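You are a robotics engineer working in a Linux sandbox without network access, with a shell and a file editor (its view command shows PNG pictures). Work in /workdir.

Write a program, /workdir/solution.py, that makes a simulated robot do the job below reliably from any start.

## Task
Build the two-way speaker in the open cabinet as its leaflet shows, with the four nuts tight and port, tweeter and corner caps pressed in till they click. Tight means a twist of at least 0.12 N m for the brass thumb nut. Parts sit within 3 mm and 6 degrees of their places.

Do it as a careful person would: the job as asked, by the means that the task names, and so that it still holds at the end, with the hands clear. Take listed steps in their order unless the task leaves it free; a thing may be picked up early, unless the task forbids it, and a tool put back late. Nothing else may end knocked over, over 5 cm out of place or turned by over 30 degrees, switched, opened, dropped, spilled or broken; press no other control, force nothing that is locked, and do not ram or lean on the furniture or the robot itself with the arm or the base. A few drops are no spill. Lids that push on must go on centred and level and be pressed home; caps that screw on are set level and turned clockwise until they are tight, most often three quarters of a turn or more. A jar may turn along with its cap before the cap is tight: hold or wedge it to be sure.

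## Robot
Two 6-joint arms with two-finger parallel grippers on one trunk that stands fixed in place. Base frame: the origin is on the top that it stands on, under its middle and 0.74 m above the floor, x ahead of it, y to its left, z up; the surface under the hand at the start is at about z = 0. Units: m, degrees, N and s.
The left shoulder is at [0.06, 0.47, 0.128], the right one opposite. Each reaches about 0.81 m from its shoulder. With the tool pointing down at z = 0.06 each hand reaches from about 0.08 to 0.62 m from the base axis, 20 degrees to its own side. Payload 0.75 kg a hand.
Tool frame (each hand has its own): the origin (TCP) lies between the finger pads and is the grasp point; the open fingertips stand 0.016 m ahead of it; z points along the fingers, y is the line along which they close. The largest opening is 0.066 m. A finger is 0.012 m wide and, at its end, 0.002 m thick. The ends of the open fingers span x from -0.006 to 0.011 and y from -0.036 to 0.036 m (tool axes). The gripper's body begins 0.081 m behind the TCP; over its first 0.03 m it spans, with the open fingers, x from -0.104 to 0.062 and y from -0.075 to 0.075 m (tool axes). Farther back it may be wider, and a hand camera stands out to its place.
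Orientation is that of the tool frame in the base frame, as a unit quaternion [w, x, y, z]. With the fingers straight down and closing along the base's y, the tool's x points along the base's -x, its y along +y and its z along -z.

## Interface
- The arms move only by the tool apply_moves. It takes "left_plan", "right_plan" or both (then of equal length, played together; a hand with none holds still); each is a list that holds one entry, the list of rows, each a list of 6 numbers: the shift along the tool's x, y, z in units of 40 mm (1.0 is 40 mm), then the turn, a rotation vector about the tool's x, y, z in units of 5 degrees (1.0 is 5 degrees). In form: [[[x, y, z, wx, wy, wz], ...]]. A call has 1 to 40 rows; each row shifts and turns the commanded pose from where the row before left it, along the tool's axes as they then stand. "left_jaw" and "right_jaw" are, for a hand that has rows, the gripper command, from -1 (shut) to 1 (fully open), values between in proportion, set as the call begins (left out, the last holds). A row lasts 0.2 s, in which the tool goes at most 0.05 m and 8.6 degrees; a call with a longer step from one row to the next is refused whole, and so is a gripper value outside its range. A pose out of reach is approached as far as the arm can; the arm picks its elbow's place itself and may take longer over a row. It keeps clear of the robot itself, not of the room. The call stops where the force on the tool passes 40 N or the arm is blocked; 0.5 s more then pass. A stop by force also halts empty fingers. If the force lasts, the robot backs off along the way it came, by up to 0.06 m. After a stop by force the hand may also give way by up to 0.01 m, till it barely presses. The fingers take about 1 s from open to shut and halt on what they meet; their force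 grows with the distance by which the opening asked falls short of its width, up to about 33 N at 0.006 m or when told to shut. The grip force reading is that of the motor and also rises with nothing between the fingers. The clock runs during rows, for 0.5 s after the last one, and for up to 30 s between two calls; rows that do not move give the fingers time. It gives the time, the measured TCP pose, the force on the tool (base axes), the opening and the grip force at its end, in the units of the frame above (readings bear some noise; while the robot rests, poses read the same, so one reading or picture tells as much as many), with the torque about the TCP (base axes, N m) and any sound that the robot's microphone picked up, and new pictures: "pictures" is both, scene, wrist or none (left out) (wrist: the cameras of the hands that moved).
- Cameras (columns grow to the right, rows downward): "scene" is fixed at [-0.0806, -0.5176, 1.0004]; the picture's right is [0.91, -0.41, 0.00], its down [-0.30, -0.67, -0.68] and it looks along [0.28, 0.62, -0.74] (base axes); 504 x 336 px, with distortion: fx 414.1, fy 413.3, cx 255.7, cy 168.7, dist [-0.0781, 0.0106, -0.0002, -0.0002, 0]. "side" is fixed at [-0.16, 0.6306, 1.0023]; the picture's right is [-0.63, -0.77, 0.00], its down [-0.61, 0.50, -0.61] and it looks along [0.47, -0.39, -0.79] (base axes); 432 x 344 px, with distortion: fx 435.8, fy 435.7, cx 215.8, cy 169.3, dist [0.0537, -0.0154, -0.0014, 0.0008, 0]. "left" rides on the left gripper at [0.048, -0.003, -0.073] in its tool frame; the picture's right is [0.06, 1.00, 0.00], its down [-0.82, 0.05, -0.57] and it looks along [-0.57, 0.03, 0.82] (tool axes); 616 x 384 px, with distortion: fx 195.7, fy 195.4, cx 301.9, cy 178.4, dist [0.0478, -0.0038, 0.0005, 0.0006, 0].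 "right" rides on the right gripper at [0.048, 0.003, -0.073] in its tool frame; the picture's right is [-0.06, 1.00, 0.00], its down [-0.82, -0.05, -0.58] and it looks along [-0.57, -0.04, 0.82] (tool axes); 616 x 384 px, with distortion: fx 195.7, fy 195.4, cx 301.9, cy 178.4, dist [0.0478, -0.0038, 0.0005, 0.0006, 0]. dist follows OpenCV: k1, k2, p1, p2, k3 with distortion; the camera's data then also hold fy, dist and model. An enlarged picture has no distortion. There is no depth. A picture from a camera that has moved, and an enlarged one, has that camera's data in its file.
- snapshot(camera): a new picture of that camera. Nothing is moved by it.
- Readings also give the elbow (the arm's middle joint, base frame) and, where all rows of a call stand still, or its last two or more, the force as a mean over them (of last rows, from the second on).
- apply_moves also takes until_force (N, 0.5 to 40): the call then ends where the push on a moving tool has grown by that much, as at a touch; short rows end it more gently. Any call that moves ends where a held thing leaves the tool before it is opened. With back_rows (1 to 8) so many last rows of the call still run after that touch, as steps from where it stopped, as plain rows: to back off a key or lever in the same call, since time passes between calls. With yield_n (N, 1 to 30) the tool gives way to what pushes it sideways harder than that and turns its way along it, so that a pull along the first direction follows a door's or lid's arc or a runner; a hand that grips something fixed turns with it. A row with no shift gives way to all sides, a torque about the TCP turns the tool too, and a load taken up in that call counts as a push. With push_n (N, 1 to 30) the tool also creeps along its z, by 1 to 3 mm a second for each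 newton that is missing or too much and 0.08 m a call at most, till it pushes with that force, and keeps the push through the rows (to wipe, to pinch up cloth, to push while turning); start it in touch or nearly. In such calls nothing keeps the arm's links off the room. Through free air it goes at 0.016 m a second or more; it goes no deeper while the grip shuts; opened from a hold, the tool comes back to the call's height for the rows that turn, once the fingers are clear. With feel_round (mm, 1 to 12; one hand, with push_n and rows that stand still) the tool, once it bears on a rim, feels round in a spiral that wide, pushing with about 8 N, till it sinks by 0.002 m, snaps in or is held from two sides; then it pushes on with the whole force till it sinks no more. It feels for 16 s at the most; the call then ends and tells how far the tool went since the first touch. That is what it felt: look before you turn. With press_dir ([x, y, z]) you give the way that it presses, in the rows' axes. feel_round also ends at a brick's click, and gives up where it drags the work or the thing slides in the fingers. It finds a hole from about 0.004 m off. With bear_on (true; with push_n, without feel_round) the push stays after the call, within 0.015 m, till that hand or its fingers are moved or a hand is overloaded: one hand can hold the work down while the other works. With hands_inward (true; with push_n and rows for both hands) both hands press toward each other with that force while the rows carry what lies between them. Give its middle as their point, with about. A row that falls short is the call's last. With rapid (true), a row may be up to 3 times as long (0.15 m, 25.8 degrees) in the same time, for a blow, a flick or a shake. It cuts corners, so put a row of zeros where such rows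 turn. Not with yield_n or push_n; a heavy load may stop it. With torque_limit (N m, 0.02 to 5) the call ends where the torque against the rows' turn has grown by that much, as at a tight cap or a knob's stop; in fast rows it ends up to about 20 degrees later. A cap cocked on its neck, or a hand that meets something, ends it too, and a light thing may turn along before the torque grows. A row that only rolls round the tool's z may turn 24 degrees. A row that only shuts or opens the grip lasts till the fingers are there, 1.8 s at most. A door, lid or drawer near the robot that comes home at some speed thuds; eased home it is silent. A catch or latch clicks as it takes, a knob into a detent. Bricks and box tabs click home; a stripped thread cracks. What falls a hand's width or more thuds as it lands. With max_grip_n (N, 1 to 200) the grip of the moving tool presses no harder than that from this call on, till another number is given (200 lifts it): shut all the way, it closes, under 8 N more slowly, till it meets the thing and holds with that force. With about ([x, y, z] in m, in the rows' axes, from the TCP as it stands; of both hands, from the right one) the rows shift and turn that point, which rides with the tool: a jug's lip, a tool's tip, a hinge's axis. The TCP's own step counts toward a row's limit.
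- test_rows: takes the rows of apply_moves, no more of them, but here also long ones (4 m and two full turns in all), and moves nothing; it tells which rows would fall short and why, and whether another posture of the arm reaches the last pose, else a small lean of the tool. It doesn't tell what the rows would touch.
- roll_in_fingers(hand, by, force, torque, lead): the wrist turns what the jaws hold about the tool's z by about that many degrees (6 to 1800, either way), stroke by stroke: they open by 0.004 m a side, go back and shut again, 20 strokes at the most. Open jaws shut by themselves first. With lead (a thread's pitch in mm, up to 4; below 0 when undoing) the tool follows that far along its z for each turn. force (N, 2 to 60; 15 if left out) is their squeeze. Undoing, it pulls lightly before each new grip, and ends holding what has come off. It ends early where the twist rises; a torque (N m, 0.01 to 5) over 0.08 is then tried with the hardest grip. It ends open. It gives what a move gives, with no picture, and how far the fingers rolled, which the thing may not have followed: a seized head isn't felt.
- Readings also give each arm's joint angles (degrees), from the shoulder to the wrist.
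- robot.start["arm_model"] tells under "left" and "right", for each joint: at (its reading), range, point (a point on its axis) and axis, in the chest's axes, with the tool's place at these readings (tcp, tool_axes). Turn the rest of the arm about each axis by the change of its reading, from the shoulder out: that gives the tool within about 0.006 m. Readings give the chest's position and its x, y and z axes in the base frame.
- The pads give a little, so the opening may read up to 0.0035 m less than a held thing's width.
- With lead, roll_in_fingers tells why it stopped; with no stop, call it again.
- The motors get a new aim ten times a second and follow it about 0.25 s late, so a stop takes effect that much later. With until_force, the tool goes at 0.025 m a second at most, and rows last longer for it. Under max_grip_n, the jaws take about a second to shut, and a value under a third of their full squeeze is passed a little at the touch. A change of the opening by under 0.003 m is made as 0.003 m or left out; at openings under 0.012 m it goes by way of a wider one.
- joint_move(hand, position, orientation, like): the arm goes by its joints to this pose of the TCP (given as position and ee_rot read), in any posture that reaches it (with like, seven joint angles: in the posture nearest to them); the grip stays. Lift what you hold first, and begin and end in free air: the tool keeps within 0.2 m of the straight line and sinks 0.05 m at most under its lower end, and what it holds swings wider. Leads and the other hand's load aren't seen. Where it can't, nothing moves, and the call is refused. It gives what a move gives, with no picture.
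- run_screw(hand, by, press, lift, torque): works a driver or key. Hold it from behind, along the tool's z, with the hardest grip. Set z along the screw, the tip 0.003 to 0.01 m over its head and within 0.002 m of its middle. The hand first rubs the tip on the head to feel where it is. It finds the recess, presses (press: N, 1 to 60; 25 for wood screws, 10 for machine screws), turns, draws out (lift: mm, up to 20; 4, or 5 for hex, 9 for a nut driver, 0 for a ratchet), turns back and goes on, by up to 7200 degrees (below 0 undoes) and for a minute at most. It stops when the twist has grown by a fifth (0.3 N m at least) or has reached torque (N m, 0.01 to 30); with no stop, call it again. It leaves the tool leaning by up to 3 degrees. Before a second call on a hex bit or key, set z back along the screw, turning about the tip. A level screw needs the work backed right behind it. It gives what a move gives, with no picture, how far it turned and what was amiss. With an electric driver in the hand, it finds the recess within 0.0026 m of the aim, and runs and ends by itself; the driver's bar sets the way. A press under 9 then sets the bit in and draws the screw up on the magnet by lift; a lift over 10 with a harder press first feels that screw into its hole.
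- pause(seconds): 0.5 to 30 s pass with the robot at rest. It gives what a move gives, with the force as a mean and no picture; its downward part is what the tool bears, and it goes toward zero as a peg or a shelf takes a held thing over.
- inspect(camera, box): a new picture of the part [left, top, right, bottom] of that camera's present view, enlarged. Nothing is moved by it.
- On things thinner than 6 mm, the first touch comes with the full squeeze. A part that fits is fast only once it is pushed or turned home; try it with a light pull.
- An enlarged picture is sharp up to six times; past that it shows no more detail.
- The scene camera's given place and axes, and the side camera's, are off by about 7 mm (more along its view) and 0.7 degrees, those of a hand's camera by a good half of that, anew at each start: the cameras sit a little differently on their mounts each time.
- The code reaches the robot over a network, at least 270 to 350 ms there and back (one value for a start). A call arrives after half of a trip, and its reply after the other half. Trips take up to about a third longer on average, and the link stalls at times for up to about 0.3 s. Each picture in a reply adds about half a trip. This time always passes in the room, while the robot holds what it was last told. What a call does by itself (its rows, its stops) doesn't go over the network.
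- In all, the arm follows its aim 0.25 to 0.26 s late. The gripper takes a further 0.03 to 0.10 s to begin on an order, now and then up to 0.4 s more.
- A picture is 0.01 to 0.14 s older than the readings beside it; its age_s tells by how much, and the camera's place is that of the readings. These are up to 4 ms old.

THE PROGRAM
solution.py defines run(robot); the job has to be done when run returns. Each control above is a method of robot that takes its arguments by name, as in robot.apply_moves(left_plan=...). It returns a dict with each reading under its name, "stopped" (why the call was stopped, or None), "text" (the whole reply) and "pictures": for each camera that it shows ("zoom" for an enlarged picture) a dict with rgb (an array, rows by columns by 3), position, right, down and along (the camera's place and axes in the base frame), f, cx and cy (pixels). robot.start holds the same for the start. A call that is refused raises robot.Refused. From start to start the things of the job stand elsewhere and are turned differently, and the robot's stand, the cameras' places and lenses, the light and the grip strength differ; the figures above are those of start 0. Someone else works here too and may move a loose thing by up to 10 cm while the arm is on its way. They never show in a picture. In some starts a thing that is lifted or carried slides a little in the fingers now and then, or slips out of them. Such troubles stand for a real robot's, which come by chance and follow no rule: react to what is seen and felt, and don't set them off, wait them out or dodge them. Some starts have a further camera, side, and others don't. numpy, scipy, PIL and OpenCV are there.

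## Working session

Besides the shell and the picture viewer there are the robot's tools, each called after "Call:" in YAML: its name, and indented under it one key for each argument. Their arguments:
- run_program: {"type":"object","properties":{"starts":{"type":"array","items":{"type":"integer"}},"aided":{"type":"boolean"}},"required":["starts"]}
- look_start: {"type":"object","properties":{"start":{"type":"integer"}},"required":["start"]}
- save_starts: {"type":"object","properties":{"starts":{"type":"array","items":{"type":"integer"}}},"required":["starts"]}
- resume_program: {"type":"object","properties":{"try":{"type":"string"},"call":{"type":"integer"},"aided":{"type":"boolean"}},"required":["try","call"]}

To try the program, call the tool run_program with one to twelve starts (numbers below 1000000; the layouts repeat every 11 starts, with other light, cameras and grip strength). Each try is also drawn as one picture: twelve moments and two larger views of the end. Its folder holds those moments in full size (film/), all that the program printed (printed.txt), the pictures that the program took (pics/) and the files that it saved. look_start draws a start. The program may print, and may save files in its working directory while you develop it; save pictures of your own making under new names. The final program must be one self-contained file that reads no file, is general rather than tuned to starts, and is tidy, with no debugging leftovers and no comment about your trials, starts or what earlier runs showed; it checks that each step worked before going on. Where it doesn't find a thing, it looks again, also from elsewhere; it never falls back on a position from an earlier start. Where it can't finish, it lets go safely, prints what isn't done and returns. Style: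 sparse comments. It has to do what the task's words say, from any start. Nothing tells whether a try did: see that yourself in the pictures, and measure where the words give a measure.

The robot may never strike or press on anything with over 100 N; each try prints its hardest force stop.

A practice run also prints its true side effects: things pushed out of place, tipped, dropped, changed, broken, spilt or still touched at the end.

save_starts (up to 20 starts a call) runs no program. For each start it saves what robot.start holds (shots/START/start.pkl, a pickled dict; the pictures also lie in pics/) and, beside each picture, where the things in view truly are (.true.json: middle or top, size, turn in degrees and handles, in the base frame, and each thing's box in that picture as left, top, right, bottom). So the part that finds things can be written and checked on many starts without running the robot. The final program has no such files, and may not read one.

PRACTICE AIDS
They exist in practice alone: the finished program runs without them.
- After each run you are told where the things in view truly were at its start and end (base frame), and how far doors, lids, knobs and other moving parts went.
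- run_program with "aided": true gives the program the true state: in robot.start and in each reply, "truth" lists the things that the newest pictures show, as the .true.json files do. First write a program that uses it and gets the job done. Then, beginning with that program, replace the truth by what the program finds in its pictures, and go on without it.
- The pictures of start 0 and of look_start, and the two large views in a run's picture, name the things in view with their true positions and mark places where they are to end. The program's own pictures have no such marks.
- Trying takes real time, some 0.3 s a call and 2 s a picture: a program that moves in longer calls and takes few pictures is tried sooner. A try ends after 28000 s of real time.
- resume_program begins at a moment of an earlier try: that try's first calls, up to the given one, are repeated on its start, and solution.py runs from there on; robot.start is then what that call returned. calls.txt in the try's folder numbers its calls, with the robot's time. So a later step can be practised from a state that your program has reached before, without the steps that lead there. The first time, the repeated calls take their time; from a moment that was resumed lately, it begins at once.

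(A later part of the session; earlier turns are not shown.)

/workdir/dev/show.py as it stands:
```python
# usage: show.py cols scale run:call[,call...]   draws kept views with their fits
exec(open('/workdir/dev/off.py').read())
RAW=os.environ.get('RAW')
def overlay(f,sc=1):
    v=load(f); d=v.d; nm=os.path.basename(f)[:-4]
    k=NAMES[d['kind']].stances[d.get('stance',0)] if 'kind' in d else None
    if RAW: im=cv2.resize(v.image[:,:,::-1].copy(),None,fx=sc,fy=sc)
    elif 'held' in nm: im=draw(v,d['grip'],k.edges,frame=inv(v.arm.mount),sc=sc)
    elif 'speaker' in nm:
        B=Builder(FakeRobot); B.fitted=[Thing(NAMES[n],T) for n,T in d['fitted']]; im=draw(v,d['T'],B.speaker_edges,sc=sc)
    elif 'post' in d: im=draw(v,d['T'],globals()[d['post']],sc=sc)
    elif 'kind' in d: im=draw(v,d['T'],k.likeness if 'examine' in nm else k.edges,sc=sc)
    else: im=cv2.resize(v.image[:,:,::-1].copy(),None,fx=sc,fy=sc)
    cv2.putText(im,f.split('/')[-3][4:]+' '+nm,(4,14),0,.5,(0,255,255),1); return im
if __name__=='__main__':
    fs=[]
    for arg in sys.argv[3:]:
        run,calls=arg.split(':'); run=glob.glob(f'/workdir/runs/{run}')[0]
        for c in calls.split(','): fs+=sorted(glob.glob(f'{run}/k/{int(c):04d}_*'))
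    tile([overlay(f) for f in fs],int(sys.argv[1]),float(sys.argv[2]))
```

Call:
run_program:
  starts: [41,60,61,62,63,64,65,66,67,68,69,70]

```text
start 41: the program ran to its end; ended at 2058 s after 1142 calls; force stops 0; side effects: none; picture: runs/030_start41/film.png
truly, at the start (base frame, m): open speaker cabinet middle [0.318, 0.188, 0.049], turned 92.0 degrees; crossover board middle [0.357, -0.172, 0.013], turned 3.0 degrees; wooden brace middle [0.089, 0.258, 0.015], turned 80.0 degrees; damping block middle [0.481, 0.072, 0.015], turned -87.0 degrees; damping block middle [0.494, -0.007, 0.015], turned -108.0 degrees; speaker baffle middle [0.361, 0.401, 0.025], turned -6.0 degrees; square woofer middle [0.357, 0.022, 0.028], turned -91.0 degrees; orange washer middle [0.122, -0.031, 0.003], turned -177.0 degrees; orange washer middle [0.201, 0.017, 0.003], turned -56.0 degrees; orange washer middle [0.135, 0.065, 0.003], turned -159.0 degrees; orange washer middle [0.206, -0.054, 0.003], turned -157.0 degrees; port tube middle [0.336, -0.085, 0.024], turned -63.0 degrees; dome tweeter middle [0.523, -0.119, 0.014], turned -79.0 degrees; brass thumb nut middle [0.087, 0.026, 0.006], turned 155.0 degrees; grey corner cap middle [0.244, 0.472, 0.007], turned -110.0 degrees; brass thumb nut middle [0.506, 0.127, 0.006], turned -142.0 degrees
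truly, at the end (base frame, m): open speaker cabinet middle [0.314, 0.189, 0.049], turned 94.0 degrees; wooden brace middle [0.302, 0.188, 0.063], turned 94.0 degrees; damping block middle [0.255, 0.158, 0.024], turned -86.0 degrees; speaker baffle middle [0.314, 0.19, 0.094], turned 94.0 degrees; square woofer middle [0.353, 0.193, 0.075], turned 4.0 degrees; orange washer middle [0.319, 0.152, 0.094], turned 100.0 degrees; orange washer middle [0.389, 0.232, 0.094], turned 66.0 degrees; orange washer middle [0.395, 0.157, 0.094], turned -116.0 degrees; port tube middle [0.25, 0.217, 0.073], turned 167.0 degrees; dome tweeter middle [0.254, 0.158, 0.089], turned -29.0 degrees; brass thumb nut middle [0.394, 0.157, 0.103], turned 49.0 degrees; grey corner cap middle [0.418, 0.136, 0.096], turned -150.0 degrees; brass thumb nut middle [0.389, 0.233, 0.103], turned -54.0 degrees; grey corner cap middle [0.211, 0.242, 0.096], turned 150.0 degrees; brass thumb nut middle [0.318, 0.152, 0.103], turned -7.0 degrees; grey corner cap middle [0.41, 0.256, 0.096], turned -149.0 degrees
The speaker is built.

start 60: the program ran to its end; ended at 2199 s after 1228 calls; force stops 0; side effects: none; picture: runs/030_start60/film.png
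truly, at the start (base frame, m): open speaker cabinet middle [0.367, 0.201, 0.049], turned -95.0 degrees; crossover board middle [0.183, 0.079, 0.013], turned -109.0 degrees; wooden brace middle [0.506, 0.476, 0.015], turned 79.0 degrees; damping block middle [0.451, 0.011, 0.015], turned -91.0 degrees; damping block middle [0.483, -0.071, 0.015], turned 180.0 degrees; speaker baffle middle [0.264, 0.445, 0.026], turned -168.0 degrees; square woofer middle [0.306, 0.042, 0.028], turned 90.0 degrees; orange washer middle [0.155, 0.225, 0.003], turned -145.0 degrees; orange washer middle [0.392, 0.053, 0.003], turned -114.0 degrees; orange washer middle [0.321, -0.126, 0.003], turned 48.0 degrees; orange washer middle [0.505, -0.159, 0.003], turned 16.0 degrees; port tube middle [0.56, -0.065, 0.024], turned 93.0 degrees; dome tweeter middle [0.259, -0.137, 0.014], turned -92.0 degrees; brass thumb nut middle [0.389, 0.005, 0.006], turned 81.0 degrees; grey corner cap middle [0.143, 0.328, 0.007], turned -120.0 degrees; brass thumb nut middle [0.414, -0.08, 0.006], turned 84.0 degrees
truly, at the end (base frame, m): open speaker cabinet middle [0.369, 0.201, 0.049], turned -94.0 degrees; crossover board middle [0.32, 0.205, 0.026], turned -94.0 degrees; wooden brace middle [0.381, 0.2, 0.063], turned -94.0 degrees; damping block middle [0.43, 0.223, 0.024], turned -95.0 degrees; damping block middle [0.426, 0.171, 0.024], turned -94.0 degrees; speaker baffle middle [0.368, 0.202, 0.094], turned -94.0 degrees; square woofer middle [0.327, 0.204, 0.075], turned 175.0 degrees; orange washer middle [0.293, 0.245, 0.094], turned -125.0 degrees; orange washer middle [0.288, 0.17, 0.094], turned 167.0 degrees; orange washer middle [0.369, 0.24, 0.094], turned -168.0 degrees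; orange washer middle [0.364, 0.164, 0.094], turned 89.0 degrees; port tube middle [0.427, 0.165, 0.073], turned 137.0 degrees; dome tweeter middle [0.432, 0.225, 0.089], turned -81.0 degrees; brass thumb nut middle [0.287, 0.17, 0.103], turned -20.0 degrees; grey corner cap middle [0.274, 0.269, 0.096], turned -110.0 degrees; brass thumb nut middle [0.369, 0.24, 0.103], turned -130.0 degrees
The speaker is built.

start 61: the program ran to its end; ended at 2371 s after 1282 calls; force stops 0; side effects: none; picture: runs/030_start61/film.png
truly, at the start (base frame, m): open speaker cabinet middle [0.36, 0.19, 0.049], turned -90.0 degrees; crossover board middle [0.056, 0.12, 0.013], turned -69.0 degrees; wooden brace middle [0.474, 0.506, 0.015], turned 21.0 degrees; damping block middle [0.485, 0.044, 0.015], turned -108.0 degrees; damping block middle [0.387, -0.143, 0.015], turned -149.0 degrees; speaker baffle middle [0.268, 0.355, 0.026], turned -89.0 degrees; square woofer middle [0.381, 0.012, 0.028], turned -93.0 degrees; orange washer middle [0.18, -0.072, 0.003], turned -63.0 degrees; orange washer middle [0.16, 0.025, 0.003], turned -75.0 degrees; orange washer middle [0.212, -0.033, 0.003], turned 27.0 degrees; orange washer middle [0.498, -0.161, 0.003], turned 108.0 degrees; port tube middle [0.542, -0.078, 0.024], turned 75.0 degrees; dome tweeter middle [0.634, -0.11, 0.014], turned -90.0 degrees; brass thumb nut middle [0.165, 0.095, 0.006], turned -171.0 degrees; grey corner cap middle [0.459, 0.308, 0.007], turned 150.0 degrees; brass thumb nut middle [0.306, -0.103, 0.006], turned 69.0 degrees
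truly, at the end (base frame, m): open speaker cabinet middle [0.36, 0.187, 0.049], turned -89.0 degrees; crossover board middle [0.312, 0.186, 0.026], turned -89.0 degrees; wooden brace middle [0.372, 0.187, 0.063], turned -89.0 degrees; damping block middle [0.42, 0.215, 0.024], turned -89.0 degrees; damping block middle [0.42, 0.163, 0.024], turned -89.0 degrees; speaker baffle middle [0.36, 0.187, 0.094], turned -89.0 degrees; square woofer middle [0.32, 0.186, 0.075], turned -89.0 degrees; orange washer middle [0.281, 0.223, 0.094], turned -39.0 degrees; port tube middle [0.422, 0.157, 0.073], turned 78.0 degrees; dome tweeter middle [0.421, 0.217, 0.089], turned -74.0 degrees; brass thumb nut middle [0.282, 0.148, 0.103], turned 118.0 degrees; grey corner cap middle [0.461, 0.129, 0.096], turned 91.0 degrees; brass thumb nut middle [0.358, 0.149, 0.103], turned 109.0 degrees; grey corner cap middle [0.459, 0.248, 0.096], turned 142.0 degrees; brass thumb nut middle [0.357, 0.225, 0.103], turned -89.0 degrees; grey corner cap middle [0.261, 0.125, 0.096], turned 42.0 degrees
The speaker is built.

start 62: the program ran to its end; ended at 2101 s after 1129 calls; force stops 0; side effects: none; picture: runs/030_start62/film.png
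truly, at the start (base frame, m): open speaker cabinet middle [0.335, 0.198, 0.049], turned -89.0 degrees; crossover board middle [0.108, 0.225, 0.013], turned -178.0 degrees; wooden brace middle [0.448, 0.514, 0.015], turned -135.0 degrees; damping block middle [0.65, -0.076, 0.015], turned 93.0 degrees; damping block middle [0.441, -0.107, 0.015], turned -90.0 degrees; speaker baffle middle [0.335, 0.366, 0.026], turned -94.0 degrees; square woofer middle [0.248, 0.034, 0.028], turned 82.0 degrees; orange washer middle [0.093, 0.004, 0.003], turned -88.0 degrees; orange washer middle [0.423, -0.053, 0.003], turned -139.0 degrees; orange washer middle [0.486, 0.099, 0.003], turned 165.0 degrees; orange washer middle [0.151, 0.115, 0.003], turned 144.0 degrees; port tube middle [0.357, -0.113, 0.024], turned -92.0 degrees; dome tweeter middle [0.439, 0.018, 0.014], turned -104.0 degrees; brass thumb nut middle [0.559, -0.125, 0.006], turned 18.0 degrees; grey corner cap middle [0.119, 0.305, 0.007], turned -10.0 degrees; brass thumb nut middle [0.5, -0.023, 0.006], turned 180.0 degrees
truly, at the end (base frame, m): open speaker cabinet middle [0.335, 0.199, 0.049], turned -89.0 degrees; crossover board middle [0.286, 0.198, 0.026], turned 91.0 degrees; wooden brace middle [0.347, 0.2, 0.063], turned 91.0 degrees; damping block middle [0.395, 0.175, 0.024], turned -89.0 degrees; damping block middle [0.394, 0.227, 0.024], turned -89.0 degrees; speaker baffle middle [0.335, 0.2, 0.094], turned -90.0 degrees; square woofer middle [0.294, 0.2, 0.075], turned 90.0 degrees; orange washer middle [0.257, 0.161, 0.094], turned -113.0 degrees; orange washer middle [0.257, 0.237, 0.094], turned -135.0 degrees; port tube middle [0.397, 0.168, 0.073], turned -59.0 degrees; dome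 tweeter middle [0.396, 0.228, 0.089], turned 122.0 degrees; brass thumb nut middle [0.333, 0.162, 0.103], turned 68.0 degrees; grey corner cap middle [0.234, 0.258, 0.096], turned 22.0 degrees; brass thumb nut middle [0.332, 0.238, 0.103], turned -30.0 degrees; grey corner cap middle [0.235, 0.138, 0.096], turned 1.0 degrees; brass thumb nut middle [0.256, 0.237, 0.103], turned -57.0 degrees
The speaker is built.

start 63: the program ran to its end; ended at 1921 s after 1065 calls; force stops 0; side effects: none; picture: runs/030_start63/film.png
truly, at the start (base frame, m): open speaker cabinet middle [0.318, 0.188, 0.049], turned 92.0 degrees; crossover board middle [0.357, -0.172, 0.013], turned 3.0 degrees; wooden brace middle [0.089, 0.258, 0.015], turned 80.0 degrees; damping block middle [0.481, 0.072, 0.015], turned -87.0 degrees; damping block middle [0.494, -0.007, 0.015], turned -108.0 degrees; speaker baffle middle [0.361, 0.401, 0.025], turned -6.0 degrees; square woofer middle [0.357, 0.022, 0.028], turned -91.0 degrees; orange washer middle [0.122, -0.031, 0.003], turned -177.0 degrees; orange washer middle [0.201, 0.017, 0.003], turned -56.0 degrees; orange washer middle [0.135, 0.065, 0.003], turned -159.0 degrees; orange washer middle [0.206, -0.054, 0.003], turned -157.0 degrees; port tube middle [0.336, -0.085, 0.024], turned -63.0 degrees; dome tweeter middle [0.523, -0.119, 0.014], turned -79.0 degrees; brass thumb nut middle [0.087, 0.026, 0.006], turned 155.0 degrees; grey corner cap middle [0.244, 0.472, 0.007], turned -110.0 degrees; brass thumb nut middle [0.506, 0.127, 0.006], turned -142.0 degrees
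truly, at the end (base frame, m): open speaker cabinet middle [0.319, 0.196, 0.049], turned 95.0 degrees; crossover board middle [0.367, 0.199, 0.026], turned -85.0 degrees; wooden brace middle [0.307, 0.194, 0.063], turned 95.0 degrees; damping block middle [0.262, 0.163, 0.024], turned -85.0 degrees; damping block middle [0.258, 0.215, 0.024], turned -85.0 degrees; speaker baffle middle [0.319, 0.196, 0.094], turned 95.0 degrees; square woofer middle [0.359, 0.2, 0.075], turned 5.0 degrees; orange washer middle [0.325, 0.158, 0.094], turned 127.0 degrees; orange washer middle [0.393, 0.242, 0.094], turned 68.0 degrees; orange washer middle [0.401, 0.166, 0.094], turned -122.0 degrees; orange washer middle [0.318, 0.234, 0.094], turned -116.0 degrees; port tube middle [0.255, 0.222, 0.073], turned -176.0 degrees; dome tweeter middle [0.26, 0.163, 0.089], turned -28.0 degrees; brass thumb nut middle [0.401, 0.166, 0.103], turned 32.0 degrees; grey corner cap middle [0.424, 0.145, 0.096], turned -149.0 degrees; brass thumb nut middle [0.394, 0.241, 0.103], turned -39.0 degrees
The speaker is built.

start 64: the program ran to its end; ended at 2038 s after 1111 calls; force stops 0; side effects: none; picture: runs/030_start64/film.png
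truly, at the start (base frame, m): open speaker cabinet middle [0.363, 0.187, 0.049], turned -91.0 degrees; crossover board middle [0.169, 0.126, 0.013], turned -155.0 degrees; wooden brace middle [0.407, 0.505, 0.015], turned -1.0 degrees; damping block middle [0.47, 0.069, 0.015], turned -93.0 degrees; damping block middle [0.473, -0.184, 0.015], turned 99.0 degrees; speaker baffle middle [0.392, 0.36, 0.024], turned -86.0 degrees; square woofer middle [0.327, 0.034, 0.028], turned -94.0 degrees; orange washer middle [0.252, -0.067, 0.003], turned -16.0 degrees; orange washer middle [0.391, -0.068, 0.003], turned 52.0 degrees; orange washer middle [0.035, -0.07, 0.003], turned -39.0 degrees; orange washer middle [0.246, -0.01, 0.003], turned -128.0 degrees; port tube middle [0.126, -0.033, 0.024], turned -129.0 degrees; dome tweeter middle [0.67, -0.062, 0.014], turned 49.0 degrees; brass thumb nut middle [0.419, 0.009, 0.006], turned 117.0 degrees; grey corner cap middle [0.136, 0.266, 0.007], turned -161.0 degrees; brass thumb nut middle [0.141, 0.04, 0.006], turned 54.0 degrees
truly, at the end (base frame, m): open speaker cabinet middle [0.362, 0.191, 0.049], turned -91.0 degrees; crossover board middle [0.314, 0.191, 0.026], turned -91.0 degrees; wooden brace middle [0.374, 0.191, 0.063], turned -91.0 degrees; damping block middle [0.422, 0.216, 0.024], turned -91.0 degrees; damping block middle [0.421, 0.164, 0.024], turned 89.0 degrees; speaker baffle middle [0.362, 0.191, 0.094], turned -91.0 degrees; square woofer middle [0.322, 0.192, 0.075], turned -92.0 degrees; orange washer middle [0.361, 0.229, 0.094], turned 79.0 degrees; orange washer middle [0.36, 0.153, 0.094], turned 143.0 degrees; orange washer middle [0.284, 0.155, 0.094], turned -174.0 degrees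; orange washer middle [0.285, 0.231, 0.094], turned -100.0 degrees; port tube middle [0.423, 0.158, 0.073], turned -147.0 degrees; dome tweeter middle [0.425, 0.218, 0.089], turned 137.0 degrees; brass thumb nut middle [0.361, 0.229, 0.103], turned -138.0 degrees; grey corner cap middle [0.261, 0.132, 0.096], turned 137.0 degrees; brass thumb nut middle [0.285, 0.231, 0.103], turned 67.0 degrees
The speaker is built.

start 65: the program ran to its end; ended at 349 s after 167 calls; force stops 0; side effects: none; picture: runs/030_start65/film.png
truly, at the start (base frame, m): open speaker cabinet middle [0.378, 0.242, 0.049], turned -93.0 degrees; crossover board middle [0.101, 0.162, 0.013], turned -27.0 degrees; wooden brace middle [0.494, 0.545, 0.015], turned 156.0 degrees; damping block middle [0.479, 0.124, 0.015], turned -98.0 degrees; damping block middle [0.49, 0.05, 0.015], turned -90.0 degrees; speaker baffle middle [0.369, 0.422, 0.026], turned -91.0 degrees; square woofer middle [0.374, 0.097, 0.028], turned -83.0 degrees; orange washer middle [0.287, 0.037, 0.003], turned 67.0 degrees; orange washer middle [0.372, -0.127, 0.003], turned 143.0 degrees; orange washer middle [0.265, -0.105, 0.003], turned 96.0 degrees; orange washer middle [0.396, 0.015, 0.003], turned -135.0 degrees; port tube middle [0.479, -0.017, 0.024], turned 53.0 degrees; dome tweeter middle [0.155, -0.14, 0.014], turned -126.0 degrees; brass thumb nut middle [0.179, 0.357, 0.006], turned 52.0 degrees; grey corner cap middle [0.208, 0.273, 0.007], turned 106.0 degrees; brass thumb nut middle [0.272, 0.138, 0.006], turned 95.0 degrees
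truly, at the end (base frame, m): open speaker cabinet middle [0.377, 0.243, 0.049], turned -93.0 degrees; crossover board middle [0.328, 0.246, 0.026], turned -93.0 degrees; wooden brace middle [0.494, 0.545, 0.015], turned 156.0 degrees; damping block middle [0.437, 0.264, 0.024], turned -93.0 degrees; damping block middle [0.461, 0.132, 0.015], turned -88.0 degrees; speaker baffle middle [0.369, 0.422, 0.026], turned -91.0 degrees; square woofer middle [0.374, 0.097, 0.028], turned -83.0 degrees; orange washer middle [0.287, 0.037, 0.003], turned 67.0 degrees; orange washer middle [0.372, -0.127, 0.003], turned 143.0 degrees; orange washer middle [0.265, -0.105, 0.003], turned 96.0 degrees; orange washer middle [0.396, 0.015, 0.003], turned -135.0 degrees; port tube middle [0.479, -0.017, 0.024], turned 53.0 degrees; dome tweeter middle [0.155, -0.14, 0.014], turned -126.0 degrees; brass thumb nut middle [0.179, 0.357, 0.006], turned 52.0 degrees; grey corner cap middle [0.208, 0.273, 0.007], turned 106.0 degrees; brass thumb nut middle [0.272, 0.138, 0.006], turned 95.0 degrees
Stopped: the damping block is out of reach. Not fitted: damping block, brace, baffle, tweeter, port, woofer, washer, washer, washer, washer, thumb nut, thumb nut, thumb nut, thumb nut, corner cap, corner cap, corner cap, corner cap.

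start 66: the program ran to its end; ended at 1934 s after 1028 calls; force stops 1, the hardest at 47 N; side effects: none; picture: runs/030_start66/film.png
truly, at the start (base frame, m): open speaker cabinet middle [0.378, 0.306, 0.049], turned -92.0 degrees; crossover board middle [0.084, 0.141, 0.013], turned 17.0 degrees; wooden brace middle [0.478, 0.625, 0.015], turned -180.0 degrees; damping block middle [0.257, 0.179, 0.015], turned 60.0 degrees; damping block middle [0.483, 0.115, 0.015], turned -120.0 degrees; speaker baffle middle [0.395, 0.513, 0.022], turned -92.0 degrees; square woofer middle [0.373, 0.147, 0.028], turned -95.0 degrees; orange washer middle [0.178, 0.181, 0.003], turned -175.0 degrees; orange washer middle [0.283, -0.08, 0.003], turned -157.0 degrees; orange washer middle [0.177, 0.016, 0.003], turned -62.0 degrees; orange washer middle [0.168, 0.132, 0.003], turned 95.0 degrees; port tube middle [0.363, 0.009, 0.024], turned 180.0 degrees; dome tweeter middle [0.344, -0.078, 0.014], turned 179.0 degrees; brass thumb nut middle [0.312, -0.002, 0.006], turned 174.0 degrees; grey corner cap middle [0.203, 0.334, 0.007], turned -37.0 degrees; brass thumb nut middle [0.226, 0.079, 0.006], turned -62.0 degrees
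truly, at the end (base frame, m): open speaker cabinet middle [0.377, 0.306, 0.049], turned -94.0 degrees; crossover board middle [0.329, 0.309, 0.026], turned 86.0 degrees; wooden brace middle [0.389, 0.306, 0.063], turned 87.0 degrees; damping block middle [0.438, 0.327, 0.024], turned -94.0 degrees; damping block middle [0.434, 0.275, 0.024], turned -94.0 degrees; speaker baffle middle [0.377, 0.306, 0.094], turned -94.0 degrees; square woofer middle [0.338, 0.308, 0.075], turned -94.0 degrees; orange washer middle [0.302, 0.349, 0.094], turned -140.0 degrees; orange washer middle [0.373, 0.269, 0.094], turned 124.0 degrees; orange washer middle [0.377, 0.344, 0.094], turned 77.0 degrees; orange washer middle [0.296, 0.273, 0.094], turned 30.0 degrees; port tube middle [0.437, 0.27, 0.073], turned 146.0 degrees; dome tweeter middle [0.44, 0.33, 0.089], turned -138.0 degrees; brass thumb nut middle [0.377, 0.344, 0.103], turned -103.0 degrees; grey corner cap middle [0.481, 0.359, 0.096], turned 155.0 degrees; brass thumb nut middle [0.296, 0.273, 0.103], turned -152.0 degrees
The speaker is built.

start 67: the program ran to its end; ended at 1999 s after 1117 calls; force stops 0; side effects: none; picture: runs/030_start67/film.png
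truly, at the start (base frame, m): open speaker cabinet middle [0.24, 0.206, 0.049], turned 93.0 degrees; crossover board middle [0.255, 0.019, 0.013], turned -94.0 degrees; wooden brace middle [0.488, 0.292, 0.015], turned 71.0 degrees; damping block middle [0.491, 0.172, 0.015], turned -7.0 degrees; damping block middle [0.274, -0.098, 0.015], turned -74.0 degrees; speaker baffle middle [0.245, 0.438, 0.026], turned 176.0 degrees; square woofer middle [0.357, 0.036, 0.028], turned -90.0 degrees; orange washer middle [0.523, -0.165, 0.003], turned 76.0 degrees; orange washer middle [0.192, 0.029, 0.003], turned -102.0 degrees; orange washer middle [0.461, -0.099, 0.003], turned -127.0 degrees; orange washer middle [0.195, -0.09, 0.003], turned 52.0 degrees; port tube middle [0.617, -0.078, 0.024], turned 8.0 degrees; dome tweeter middle [0.38, -0.129, 0.014], turned -141.0 degrees; brass thumb nut middle [0.518, -0.117, 0.006], turned 24.0 degrees; grey corner cap middle [0.384, 0.249, 0.007], turned -146.0 degrees; brass thumb nut middle [0.406, 0.12, 0.006], turned 42.0 degrees
truly, at the end (base frame, m): open speaker cabinet middle [0.241, 0.208, 0.049], turned 94.0 degrees; crossover board middle [0.289, 0.212, 0.026], turned -87.0 degrees; wooden brace middle [0.229, 0.208, 0.063], turned 94.0 degrees; damping block middle [0.182, 0.178, 0.024], turned 94.0 degrees; damping block middle [0.179, 0.229, 0.024], turned 94.0 degrees; speaker baffle middle [0.241, 0.209, 0.094], turned 94.0 degrees; square woofer middle [0.282, 0.212, 0.075], turned -87.0 degrees; orange washer middle [0.321, 0.175, 0.094], turned -68.0 degrees; orange washer middle [0.246, 0.171, 0.094], turned -137.0 degrees; port tube middle [0.178, 0.237, 0.073], turned 11.0 degrees; dome tweeter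 middle [0.181, 0.177, 0.089], turned -168.0 degrees; brass thumb nut middle [0.241, 0.247, 0.103], turned 82.0 degrees; grey corner cap middle [0.337, 0.274, 0.096], turned -84.0 degrees; brass thumb nut middle [0.317, 0.251, 0.103], turned 160.0 degrees; grey corner cap middle [0.344, 0.154, 0.096], turned 50.0 degrees; brass thumb nut middle [0.322, 0.175, 0.103], turned 42.0 degrees
The speaker is built.

start 68: the program ran to its end; ended at 2085 s after 1123 calls; force stops 0; side effects: none; picture: runs/030_start68/film.png
truly, at the start (base frame, m): open speaker cabinet middle [0.35, 0.198, 0.049], turned -90.0 degrees; crossover board middle [0.124, -0.151, 0.013], turned 4.0 degrees; wooden brace middle [0.296, 0.49, 0.015], turned 171.0 degrees; damping block middle [0.611, -0.114, 0.015], turned -157.0 degrees; damping block middle [0.485, 0.053, 0.015], turned -95.0 degrees; speaker baffle middle [0.325, 0.366, 0.026], turned -96.0 degrees; square woofer middle [0.335, 0.045, 0.028], turned -54.0 degrees; orange washer middle [0.241, 0.097, 0.003], turned -31.0 degrees; orange washer middle [0.469, 0.003, 0.003], turned 84.0 degrees; orange washer middle [0.254, -0.165, 0.003], turned -127.0 degrees; orange washer middle [0.488, -0.18, 0.003], turned 66.0 degrees; port tube middle [0.363, -0.181, 0.024], turned -68.0 degrees; dome tweeter middle [0.216, -0.082, 0.014], turned -93.0 degrees; brass thumb nut middle [0.462, -0.101, 0.006], turned -41.0 degrees; grey corner cap middle [0.503, 0.388, 0.007], turned -158.0 degrees; brass thumb nut middle [0.326, -0.066, 0.006], turned -162.0 degrees
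truly, at the end (base frame, m): open speaker cabinet middle [0.352, 0.196, 0.049], turned -90.0 degrees; crossover board middle [0.303, 0.197, 0.026], turned 90.0 degrees; wooden brace middle [0.364, 0.197, 0.063], turned 90.0 degrees; damping block middle [0.412, 0.172, 0.024], turned -90.0 degrees; damping block middle [0.411, 0.224, 0.024], turned -90.0 degrees; speaker baffle middle [0.352, 0.197, 0.094], turned -90.0 degrees; square woofer middle [0.311, 0.197, 0.075], turned -90.0 degrees; orange washer middle [0.275, 0.235, 0.094], turned 14.0 degrees; orange washer middle [0.275, 0.159, 0.094], turned 9.0 degrees; orange washer middle [0.35, 0.235, 0.094], turned 23.0 degrees; port tube middle [0.414, 0.165, 0.073], turned -37.0 degrees; dome tweeter middle [0.414, 0.225, 0.089], turned -107.0 degrees; brass thumb nut middle [0.35, 0.159, 0.103], turned 19.0 degrees; grey corner cap middle [0.452, 0.137, 0.096], turned 142.0 degrees; brass thumb nut middle [0.35, 0.235, 0.103], turned -66.0 degrees; grey corner cap middle [0.452, 0.257, 0.096], turned 176.0 degrees
The speaker is built.

start 69: the program ran to its end; ended at 2144 s after 1168 calls; force stops 0; side effects: none; picture: runs/030_start69/film.png
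truly, at the start (base frame, m): open speaker cabinet middle [0.406, 0.183, 0.049], turned -90.0 degrees; crossover board middle [0.202, 0.359, 0.013], turned -153.0 degrees; wooden brace middle [0.563, 0.507, 0.015], turned 59.0 degrees; damping block middle [0.474, 0.033, 0.015], turned 69.0 degrees; damping block middle [0.14, 0.085, 0.015], turned 20.0 degrees; speaker baffle middle [0.405, 0.351, 0.026], turned -89.0 degrees; square woofer middle [0.35, 0.009, 0.028], turned -166.0 degrees; orange washer middle [0.103, -0.143, 0.003], turned 89.0 degrees; orange washer middle [0.163, -0.088, 0.003], turned 15.0 degrees; orange washer middle [0.354, -0.085, 0.003], turned 7.0 degrees; orange washer middle [0.471, -0.172, 0.003], turned -69.0 degrees; port tube middle [0.299, -0.101, 0.024], turned -99.0 degrees; dome tweeter middle [0.607, -0.099, 0.014], turned 11.0 degrees; brass thumb nut middle [0.442, -0.057, 0.006], turned 88.0 degrees; grey corner cap middle [0.236, 0.452, 0.007], turned -10.0 degrees; brass thumb nut middle [0.536, -0.09, 0.006], turned 170.0 degrees
truly, at the end (base frame, m): open speaker cabinet middle [0.407, 0.186, 0.049], turned -89.0 degrees; crossover board middle [0.359, 0.186, 0.026], turned 90.0 degrees; wooden brace middle [0.419, 0.187, 0.063], turned -89.0 degrees; damping block middle [0.467, 0.162, 0.024], turned 91.0 degrees; damping block middle [0.466, 0.214, 0.024], turned 91.0 degrees; speaker baffle middle [0.407, 0.186, 0.094], turned -89.0 degrees; square woofer middle [0.367, 0.186, 0.075], turned -179.0 degrees; orange washer middle [0.329, 0.147, 0.094], turned 46.0 degrees; orange washer middle [0.328, 0.223, 0.094], turned 75.0 degrees; orange washer middle [0.404, 0.224, 0.094], turned 152.0 degrees; orange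 washer middle [0.405, 0.149, 0.094], turned -8.0 degrees; port tube middle [0.469, 0.155, 0.073], turned -81.0 degrees; dome tweeter middle [0.468, 0.215, 0.089], turned 60.0 degrees; brass thumb nut middle [0.404, 0.224, 0.103], turned -147.0 degrees; grey corner cap middle [0.306, 0.245, 0.096], turned -54.0 degrees; brass thumb nut middle [0.405, 0.148, 0.103], turned -172.0 degrees
The speaker is built.

start 70: the program ran to its end; ended at 2178 s after 1220 calls; force stops 0; side effects: none; picture: runs/030_start70/film.png
truly, at the start (base frame, m): open speaker cabinet middle [0.36, 0.19, 0.049], turned -90.0 degrees; crossover board middle [0.161, 0.248, 0.013], turned -158.0 degrees; wooden brace middle [0.455, 0.469, 0.015], turned -8.0 degrees; damping block middle [0.181, 0.151, 0.015], turned 109.0 degrees; damping block middle [0.617, -0.112, 0.015], turned 161.0 degrees; speaker baffle middle [0.358, 0.349, 0.026], turned -89.0 degrees; square woofer middle [0.341, 0.039, 0.028], turned 177.0 degrees; orange washer middle [0.266, -0.169, 0.003], turned 6.0 degrees; orange washer middle [0.257, -0.104, 0.003], turned 25.0 degrees; orange washer middle [0.263, 0.054, 0.003], turned 153.0 degrees; orange washer middle [0.491, -0.075, 0.003], turned 130.0 degrees; port tube middle [0.435, -0.127, 0.024], turned 30.0 degrees; dome tweeter middle [0.186, 0.061, 0.014], turned 168.0 degrees; brass thumb nut middle [0.43, 0.054, 0.006], turned -122.0 degrees; grey corner cap middle [0.274, 0.515, 0.007], turned -4.0 degrees; brass thumb nut middle [0.149, -0.15, 0.006], turned 70.0 degrees
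truly, at the end (base frame, m): open speaker cabinet middle [0.36, 0.193, 0.049], turned -90.0 degrees; crossover board middle [0.312, 0.193, 0.026], turned 90.0 degrees; wooden brace middle [0.372, 0.193, 0.063], turned -90.0 degrees; damping block middle [0.419, 0.219, 0.024], turned -90.0 degrees; damping block middle [0.42, 0.167, 0.024], turned -90.0 degrees; speaker baffle middle [0.36, 0.193, 0.094], turned -90.0 degrees; square woofer middle [0.319, 0.194, 0.075], turned 180.0 degrees; orange washer middle [0.282, 0.155, 0.094], turned -35.0 degrees; orange washer middle [0.283, 0.23, 0.094], turned 167.0 degrees; orange washer middle [0.358, 0.155, 0.094], turned -169.0 degrees; port tube middle [0.422, 0.161, 0.073], turned 29.0 degrees; dome tweeter middle [0.422, 0.221, 0.089], turned 152.0 degrees; brass thumb nut middle [0.282, 0.231, 0.103], turned -86.0 degrees; grey corner cap middle [0.26, 0.133, 0.096], turned -154.0 degrees; brass thumb nut middle [0.358, 0.231, 0.103], turned 170.0 degrees; grey corner cap middle [0.46, 0.252, 0.096], turned -111.0 degrees
The speaker is built.
```

```bash
cd /workdir; tail -22 runs/030_start65/log.txt | cut -c1-200; ls runs/030_start65/st; echo; grep -B8 -A4 "passed its limit" runs/030_start66/log.txt | cut -c1-200; for r in runs/030_*; do echo -n "$(basename $r): "; awk '/=== state/{if(n>0) printf "%s:%d ", $5, n; n=0} /not in/{n++} /SETBACK/{printf "(%s) ", substr($0,index($0,"SETBACK")+12,28)} /NOT SEATED/{printf "[NS] "} /slid \[/{printf "[slid] "} END{print ""}' $r/log.txt; done
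```

```text
[127 271s] held damping block 1.0 40 [-0.06  0.32  0.31] [0.88 0.22 0.1 ]
[128 271s] speaker 0.99 0.99 72 [-0.28 -1.45 -0.01] [-0.   -0.    0.14]
[131 276s] held damping block 1.0 40 [-0.06  0.11  0.05] [0.31 0.36 0.07]
[132 276s] speaker 0.94 0.96 50 [-0.01 -0.04  0.01] [ 0.   -0.   -0.13]
[135 282s]   settle [0.81 1.03 0.99] [ 0.1   0.04  0.12  0.13 -0.17 -0.13] [30.6  23.99 90.87 -4.11 70.37 30.62]
[138 287s]   settle [ 0.01  1.26 -0.75] [ 0.14 -0.21  0.16 -0.   -0.3   0.24] [30.63 23.74 90.9  -4.24 70.25 30.99]
[141 292s]   settle [-0.3  -0.26  0.87] [ 0.01  0.23 -0.18 -0.12  0.14 -0.13] [30.51 24.18 90.56 -4.36 70.68 30.62]
[142 295s] lower -0.4 [0.26 0.23 0.74] [-0.1, -0.2, 5.3] 38.7
[143 295s] held damping block 0.95 38 [ 0.04  0.02 -0.07] [ 0.04  0.23 -0.02]
[144 297s] lower -2.0 [0.33 0.4  2.14] [3.5, -1.9, 13.0] 38.7
[148 301s] speaker 0.91 0.93 61 [-0.37  0.34  0.01] [ 0.   -0.    0.14]
[149 301s] seat both 0.98 [-0.31 -0.98 -0.01] 1.0 [-0.95 -1.18  0.53]
[149 301s] seat damping block 0.98 51 [-0.31 -0.98 -0.01] [0.   0.   0.04]
[149 301s] === state block wall 280
[151 308s] sight damping block 0.0 0 [0. 0. 0.]
[153 312s] identify damping block [(1.66, array([463., 133.]))]
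[155 315s] examine damping block [(2, -3, 0.58), (0, -4, 0.56), (1, -38, 0.35)] [464.72 131.95]
[157 320s] sight damping block 0.35 24 [-3.33 -0.58  0.09]
[159 325s] identify damping block [(1.96, array([464., 133.]))]
[161 328s] examine damping block [(0, -6, 0.55), (2, -14, 0.5), (1, -38, 0.35)] [464.37 133.18]
[164 340s] examine damping block [(0, 24, 0.79), (1, -27, 0.4), (2, -40, 0.36)] [459.91 133.78]
[164 340s] TROUBLE the damping block is out of reach
0059_survey.pkl
0087_crossover.pkl
0149_block.pkl

[389 742s] held woofer 1.0 92 [-0.01 -0.07  0.02] [-0.08  0.02 -0.03]
[392 748s]   settle [ 1.13  1.26 -0.48] [ 0.15 -0.02 -0.08  0.2   0.19  0.12] [ 30.4   -3.5  115.5    1.09  66.41  26.51]
[395 752s]   settle [-1.97 -0.54 -1.3 ] [-0.04 -0.06 -0.21 -0.3  -0.01  0.12] [ 30.21  -3.54 115.37   0.59  66.2   26.51]
[398 758s]   settle [-2.55  0.33 -2.1 ] [-0.18 -0.28 -0.12  0.01 -0.31  0.05] [ 30.06  -3.76 115.46   0.9   65.91  26.44]
[399 761s] lower 12.8 [ 0.29  0.35 -0.04] [2.3, 0.6, 0.9] 19.1
[400 761s] held woofer 0.95 87 [-0.   -0.02 -0.01] [-0.01 -0.    0.  ]
[401 764s] lower 0.8 [0.5  0.92 0.68] [1.5, 0.3, 0.9] 19.1
[402 765s] lower -2.0 [0.61 0.66 1.78] [0.9, -1.1, 9.9] 19.1
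[403 766s]   ~ apply_moves {'stopped': 'stopped in row 3 (left hand): the force on the tool passed its limit at 47 N (the readings are from after the stop); the commanded pose is now the measured one'
[406 770s] speaker 0.8 0.97 201 [ 0.35 -1.36  0.02] [-0.   -0.   -1.72]
[407 770s] seat both 0.91 [0.13 0.21 0.04] 0.95 [0.1  0.31 0.33]
[407 770s] seat woofer 0.91 101 [0.13 0.21 0.04] [ 0.  -0.   0.1]
[407 770s] === state woofer wall 671
030_start41: baffle:1 (washer hangs askew in the fi) washer:1 nut:1 cap:1 
030_start60: baffle:3 woofer:1 washer:1 
030_start61: (brace hangs askew in the fin) brace:2 (baffle slipped out of the fi) washer:1 (washer hangs askew in the fi) washer:3 washer:1 
030_start62: 
030_start63: [slid] [NS] 
030_start64: 
030_start65: 
030_start66: (baffle slipped out of the fi) (tweeter slipped out of the f) [slid] [NS] [slid] [NS] 
030_start67: [slid] [NS] 
030_start68: (washer hangs askew in the fi) washer:1 
030_start69: port:1 
030_start70: washer:1 nut:1 
```

```bash
cd /workdir; python3 dev/show.py 3 .8 030_start65:151,153,155,157,161,164; grep -B9 -A3 "baffle slipped" runs/030_start6[16]/log.txt | cut -d/ -f3 | cut -c8-190; grep -h -A4 "slid \[" runs/030_start6[367]/log.txt | grep -v settle | cut -c1-200
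```

```text
-[278 540s] === state brace wall 470
-[279 540s] watch 3 0.94 0.95 167 [ 0.14 -0.31  0.  ] [ 0.    0.   -0.05]
-[281 546s] sight baffle 0.78 87 [ 0.02  0.63 -0.45]
-[285 554s]   settle [ 1.16 -1.18  1.19] [-0.18  0.27  0.01  0.07  0.24 -0.15] [ 24.98  -4.95 137.59  -2.89  48.19 -46.59]
-[288 559s]   settle [ 0.24  0.16 -0.59] [ 0.02 -0.47  0.38  0.05 -0.45 -0.16] [ 25.18  -5.69 137.96  -2.91  47.5  -46.6 ]
-[288 559s] take baffle left spin 0.0 pitch 0.0 room 16.32 miss 0.29 high 0.59
-[289 561s] shut 47.5 33.4
-[292 564s] held baffle 0.87 62 [3.45 0.72 0.43] [ 4.22 -7.05  2.31]
-[293 567s]   ~ apply_moves {'stopped': 'stopped in row 4 (left hand): the held thing left the tool; the commanded pose is now the measured one'}
:[293 567s] SETBACK the baffle slipped out of the fingers
-[296 572s] identify baffle [(2.39, array([254., 342.]))]
-[298 574s] watch 5 0.95 0.95 175 [1.25 0.44 0.  ] [0.  0.  0.6]
-[300 578s] speaker 0.99 1.0 135 [ 0.12 -0.74 -0.01] [-0.    0.    0.02]

-[194 387s] seat both 0.8 [0.   0.62 0.01] 0.84 [0.   0.51 0.17]
-[194 387s] seat brace 0.8 49 [0.   0.62 0.01] [-0.02  0.    0.02]
-[194 387s] === state brace wall 344
-[195 387s] watch 3 0.9 0.91 168 [-0.01 -0.11 -0.01] [-0.   -0.   -0.03]
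-[198 400s] sight baffle 0.84 73 [-0.56  0.54  0.49]
-[202 408s]   settle [ 0.17  0.19 -0.34] [-0.14 -0.24  0.31  0.37 -0.34 -0.53] [-14.23  12.98 114.83   8.76  52.5   81.39]
-[202 408s] take baffle left spin 180.0 pitch 0.0 room 29.87 miss 0.26 high 0.34
-[203 410s] shut 47.6 32.3
-[205 413s]   ~ apply_moves {'stopped': 'stopped in row 4 (left hand): the held thing left the tool; the commanded pose is now the measured one'}
:[205 413s] SETBACK the baffle slipped out of the fingers
-[208 420s] identify baffle [(2.45, array([385., 510.]))]
-[210 422s] watch 5 0.92 0.93 183 [ 0.05 -0.01 -0.01] [-0.   -0.   -0.02]
-[212 426s] speaker 0.98 1.0 122 [-0.06 -0.73 -0.  ] [-0.    0.   -0.04]
[627 1113s] slid [0.23, 0.09, 0.23, 0.18, 0.01]
[630 1116s] speaker 0.64 0.9 138 [ 6.67 -2.05 -0.01] [-0.   -0.    2.53]
[631 1116s] seat both 1.0 [-0.7   0.06 -0.  ] 1.0 [-0.66  0.09 -0.13]
[631 1116s] seat thumb nut 1.0 64 [-0.7   0.06 -0.  ] [-0. -0.  0.]
[631 1116s] NOT SEATED False
--
[589 1110s] slid [0.17, 0.16, 0.11, 0.01]
[592 1113s] speaker 0.65 0.91 98 [-1.44 -1.39 -0.01] [-0.   -0.    0.43]
[593 1113s] seat both 0.98 [-0.85  0.2   0.  ] 0.98 [-0.75  0.14  0.02]
[593 1113s] seat thumb nut 0.98 62 [-0.85  0.2   0.  ] [-0. -0. -0.]
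[593 1113s] NOT SEATED False
--
[602 1128s] slid [0.17, 0.16, 0.11, 0.01, 0.03, 0.06, 0.16, 0.19, -0.07]
[605 1131s] speaker 0.58 0.84 83 [-0.25  0.52 -0.  ] [-0.    0.   -0.24]
[606 1131s] seat both 0.98 [-0.99  0.38 -0.  ] 1.0 [-0.97  0.33 -0.14]
[606 1131s] seat thumb nut 0.98 63 [-0.99  0.38 -0.  ] [-0. -0. -0.]
[606 1131s] NOT SEATED False
--
[781 1431s] slid [0.02, 0.1, 0.19, -0.08]
[784 1434s] speaker 0.66 0.9 131 [ 1.9  -0.35  0.03] [ 0.   -0.   -0.76]
[785 1434s] seat both 0.97 [-0.59 -0.62 -0.  ] 0.94 [-0.63 -0.55 -0.09]
[785 1434s] seat thumb nut 0.97 62 [-0.59 -0.62 -0.  ] [0. 0. 0.]
[785 1434s] NOT SEATED False
```

View /tmp/m.png

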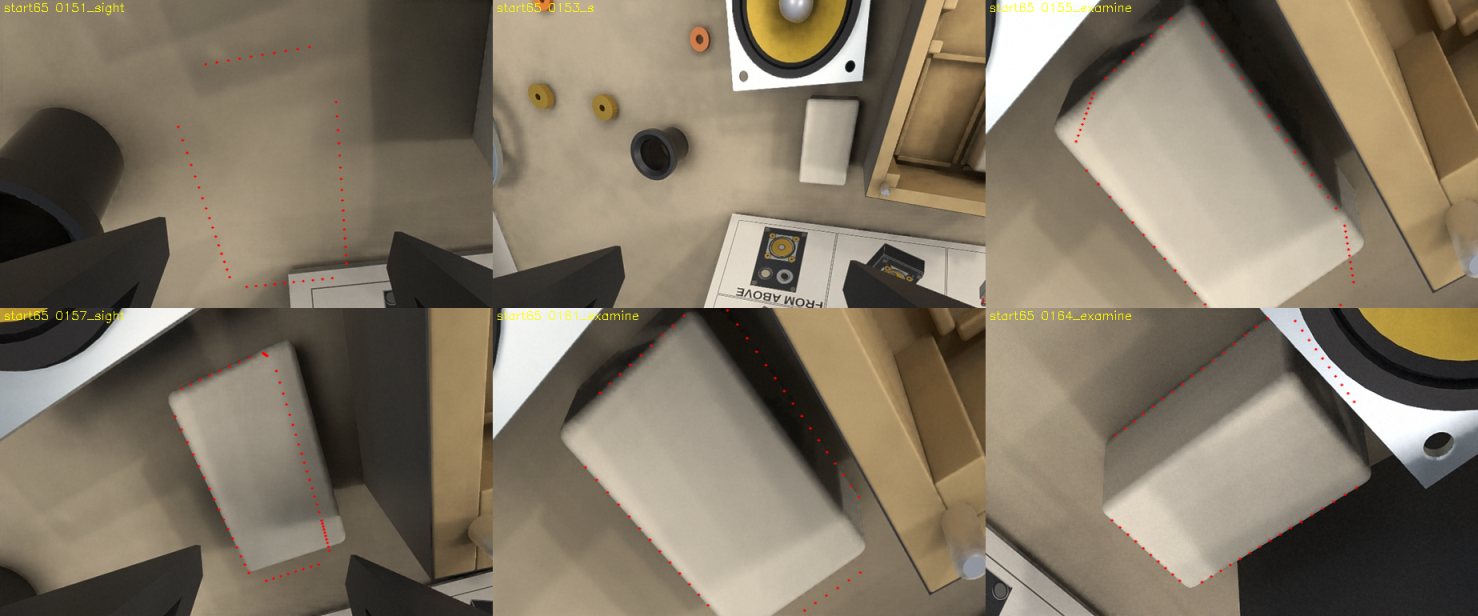

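```bash
cd /workdir; awk -F'[[ ]' '$2>=300 && $2<=335' runs/030_start61/log.txt | grep -v settle | cut -c1-150; grep -h "held baffle" runs/030_*/log.txt | awk '{print}' | python3 -c "
import sys,re
for l in sys.stdin:
    v=[float(x) for x in re.findall(r'-?\d+\.\d*',l)]
    if max(map(abs,v[-3:]))>1.5: print(l.strip())"; python3 dev/show.py 3 .8 030_start61:279,281,292,296,298,300
```

```text
[300 578s] speaker 0.99 1.0 135 [ 0.12 -0.74 -0.01] [-0.    0.    0.02]
[301 578s] watch 3 0.95 0.96 176 [-0.02  0.78  0.  ] [ 0.    0.   -0.03]
[303 583s] sight baffle 0.82 89 [0.24 0.31 0.1 ]
[307 591s] take baffle left spin 0.0 pitch 0.0 room 20.83 miss 0.4 high -0.91
[308 593s] shut 48.4 33.0
[311 596s] held baffle 0.89 63 [ 2.82  0.42 -0.65] [0.59 0.05 2.44]
[313 602s] held baffle 0.87 62 [0.02 0.06 0.04] [-0.09  0.09 -0.02]
[314 602s] watch 5 0.86 0.93 75 [ 0.1   0.14 -0.  ] [-0.  0.  0.]
[318 611s] lower 10.6 [-0.02  0.47  0.6 ] [0.6, -0.8, 1.3] 47.7
[319 611s] held baffle 0.86 61 [-0.02  0.13  0.09] [-0.03  0.01 -0.03]
[320 614s] lower -1.4 [-0.09  0.22  1.96] [1.3, -0.8, 9.1] 47.7
[321 616s] lower -2.0 [-0.1   0.3   2.56] [-3.1, 2.3, 5.8] 47.7
[325 620s] speaker 0.79 0.92 122 [-0.49 -0.48  0.05] [-0.   -0.   -0.15]
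[326 620s] seat both 0.8 [0.02 0.26 0.03] 0.79 [-0.03  0.18  0.68]
[326 620s] seat baffle 0.8 86 [0.02 0.26 0.03] [0.01 0.   0.  ]
[326 620s] === state baffle wall 541
[329 632s] sight tweeter 0.97 76 [0.5  0.85 0.13]
[258 488s] held baffle 0.93 51 [0.26 0.07 0.19] [-3.93  0.27  0.42]
[292 564s] held baffle 0.87 62 [3.45 0.72 0.43] [ 4.22 -7.05  2.31]
[311 596s] held baffle 0.89 63 [ 2.82  0.42 -0.65] [0.59 0.05 2.44]
[255 471s] held baffle 0.77 55 [3.21 0.58 0.1 ] [-0.33  0.08  2.94]
[247 473s] held baffle 0.85 62 [2.07 0.26 0.78] [ 0.39 -0.6   1.88]
[223 446s] held baffle 0.91 48 [ 2.31  0.49 -0.72] [0.64 0.9  2.65]
[217 409s] held baffle 0.9 45 [ 1.19 -0.1   0.31] [0.09 0.18 1.83]
[259 496s] held baffle 0.86 61 [2.57 0.49 0.24] [ 0.22 -0.14  2.9 ]
[232 441s] held baffle 0.79 57 [ 3.19  0.54 -0.03] [0.04 0.35 2.45]
[232 443s] held baffle 0.81 58 [2.77 0.41 0.52] [ 0.17 -0.47  2.64]
```

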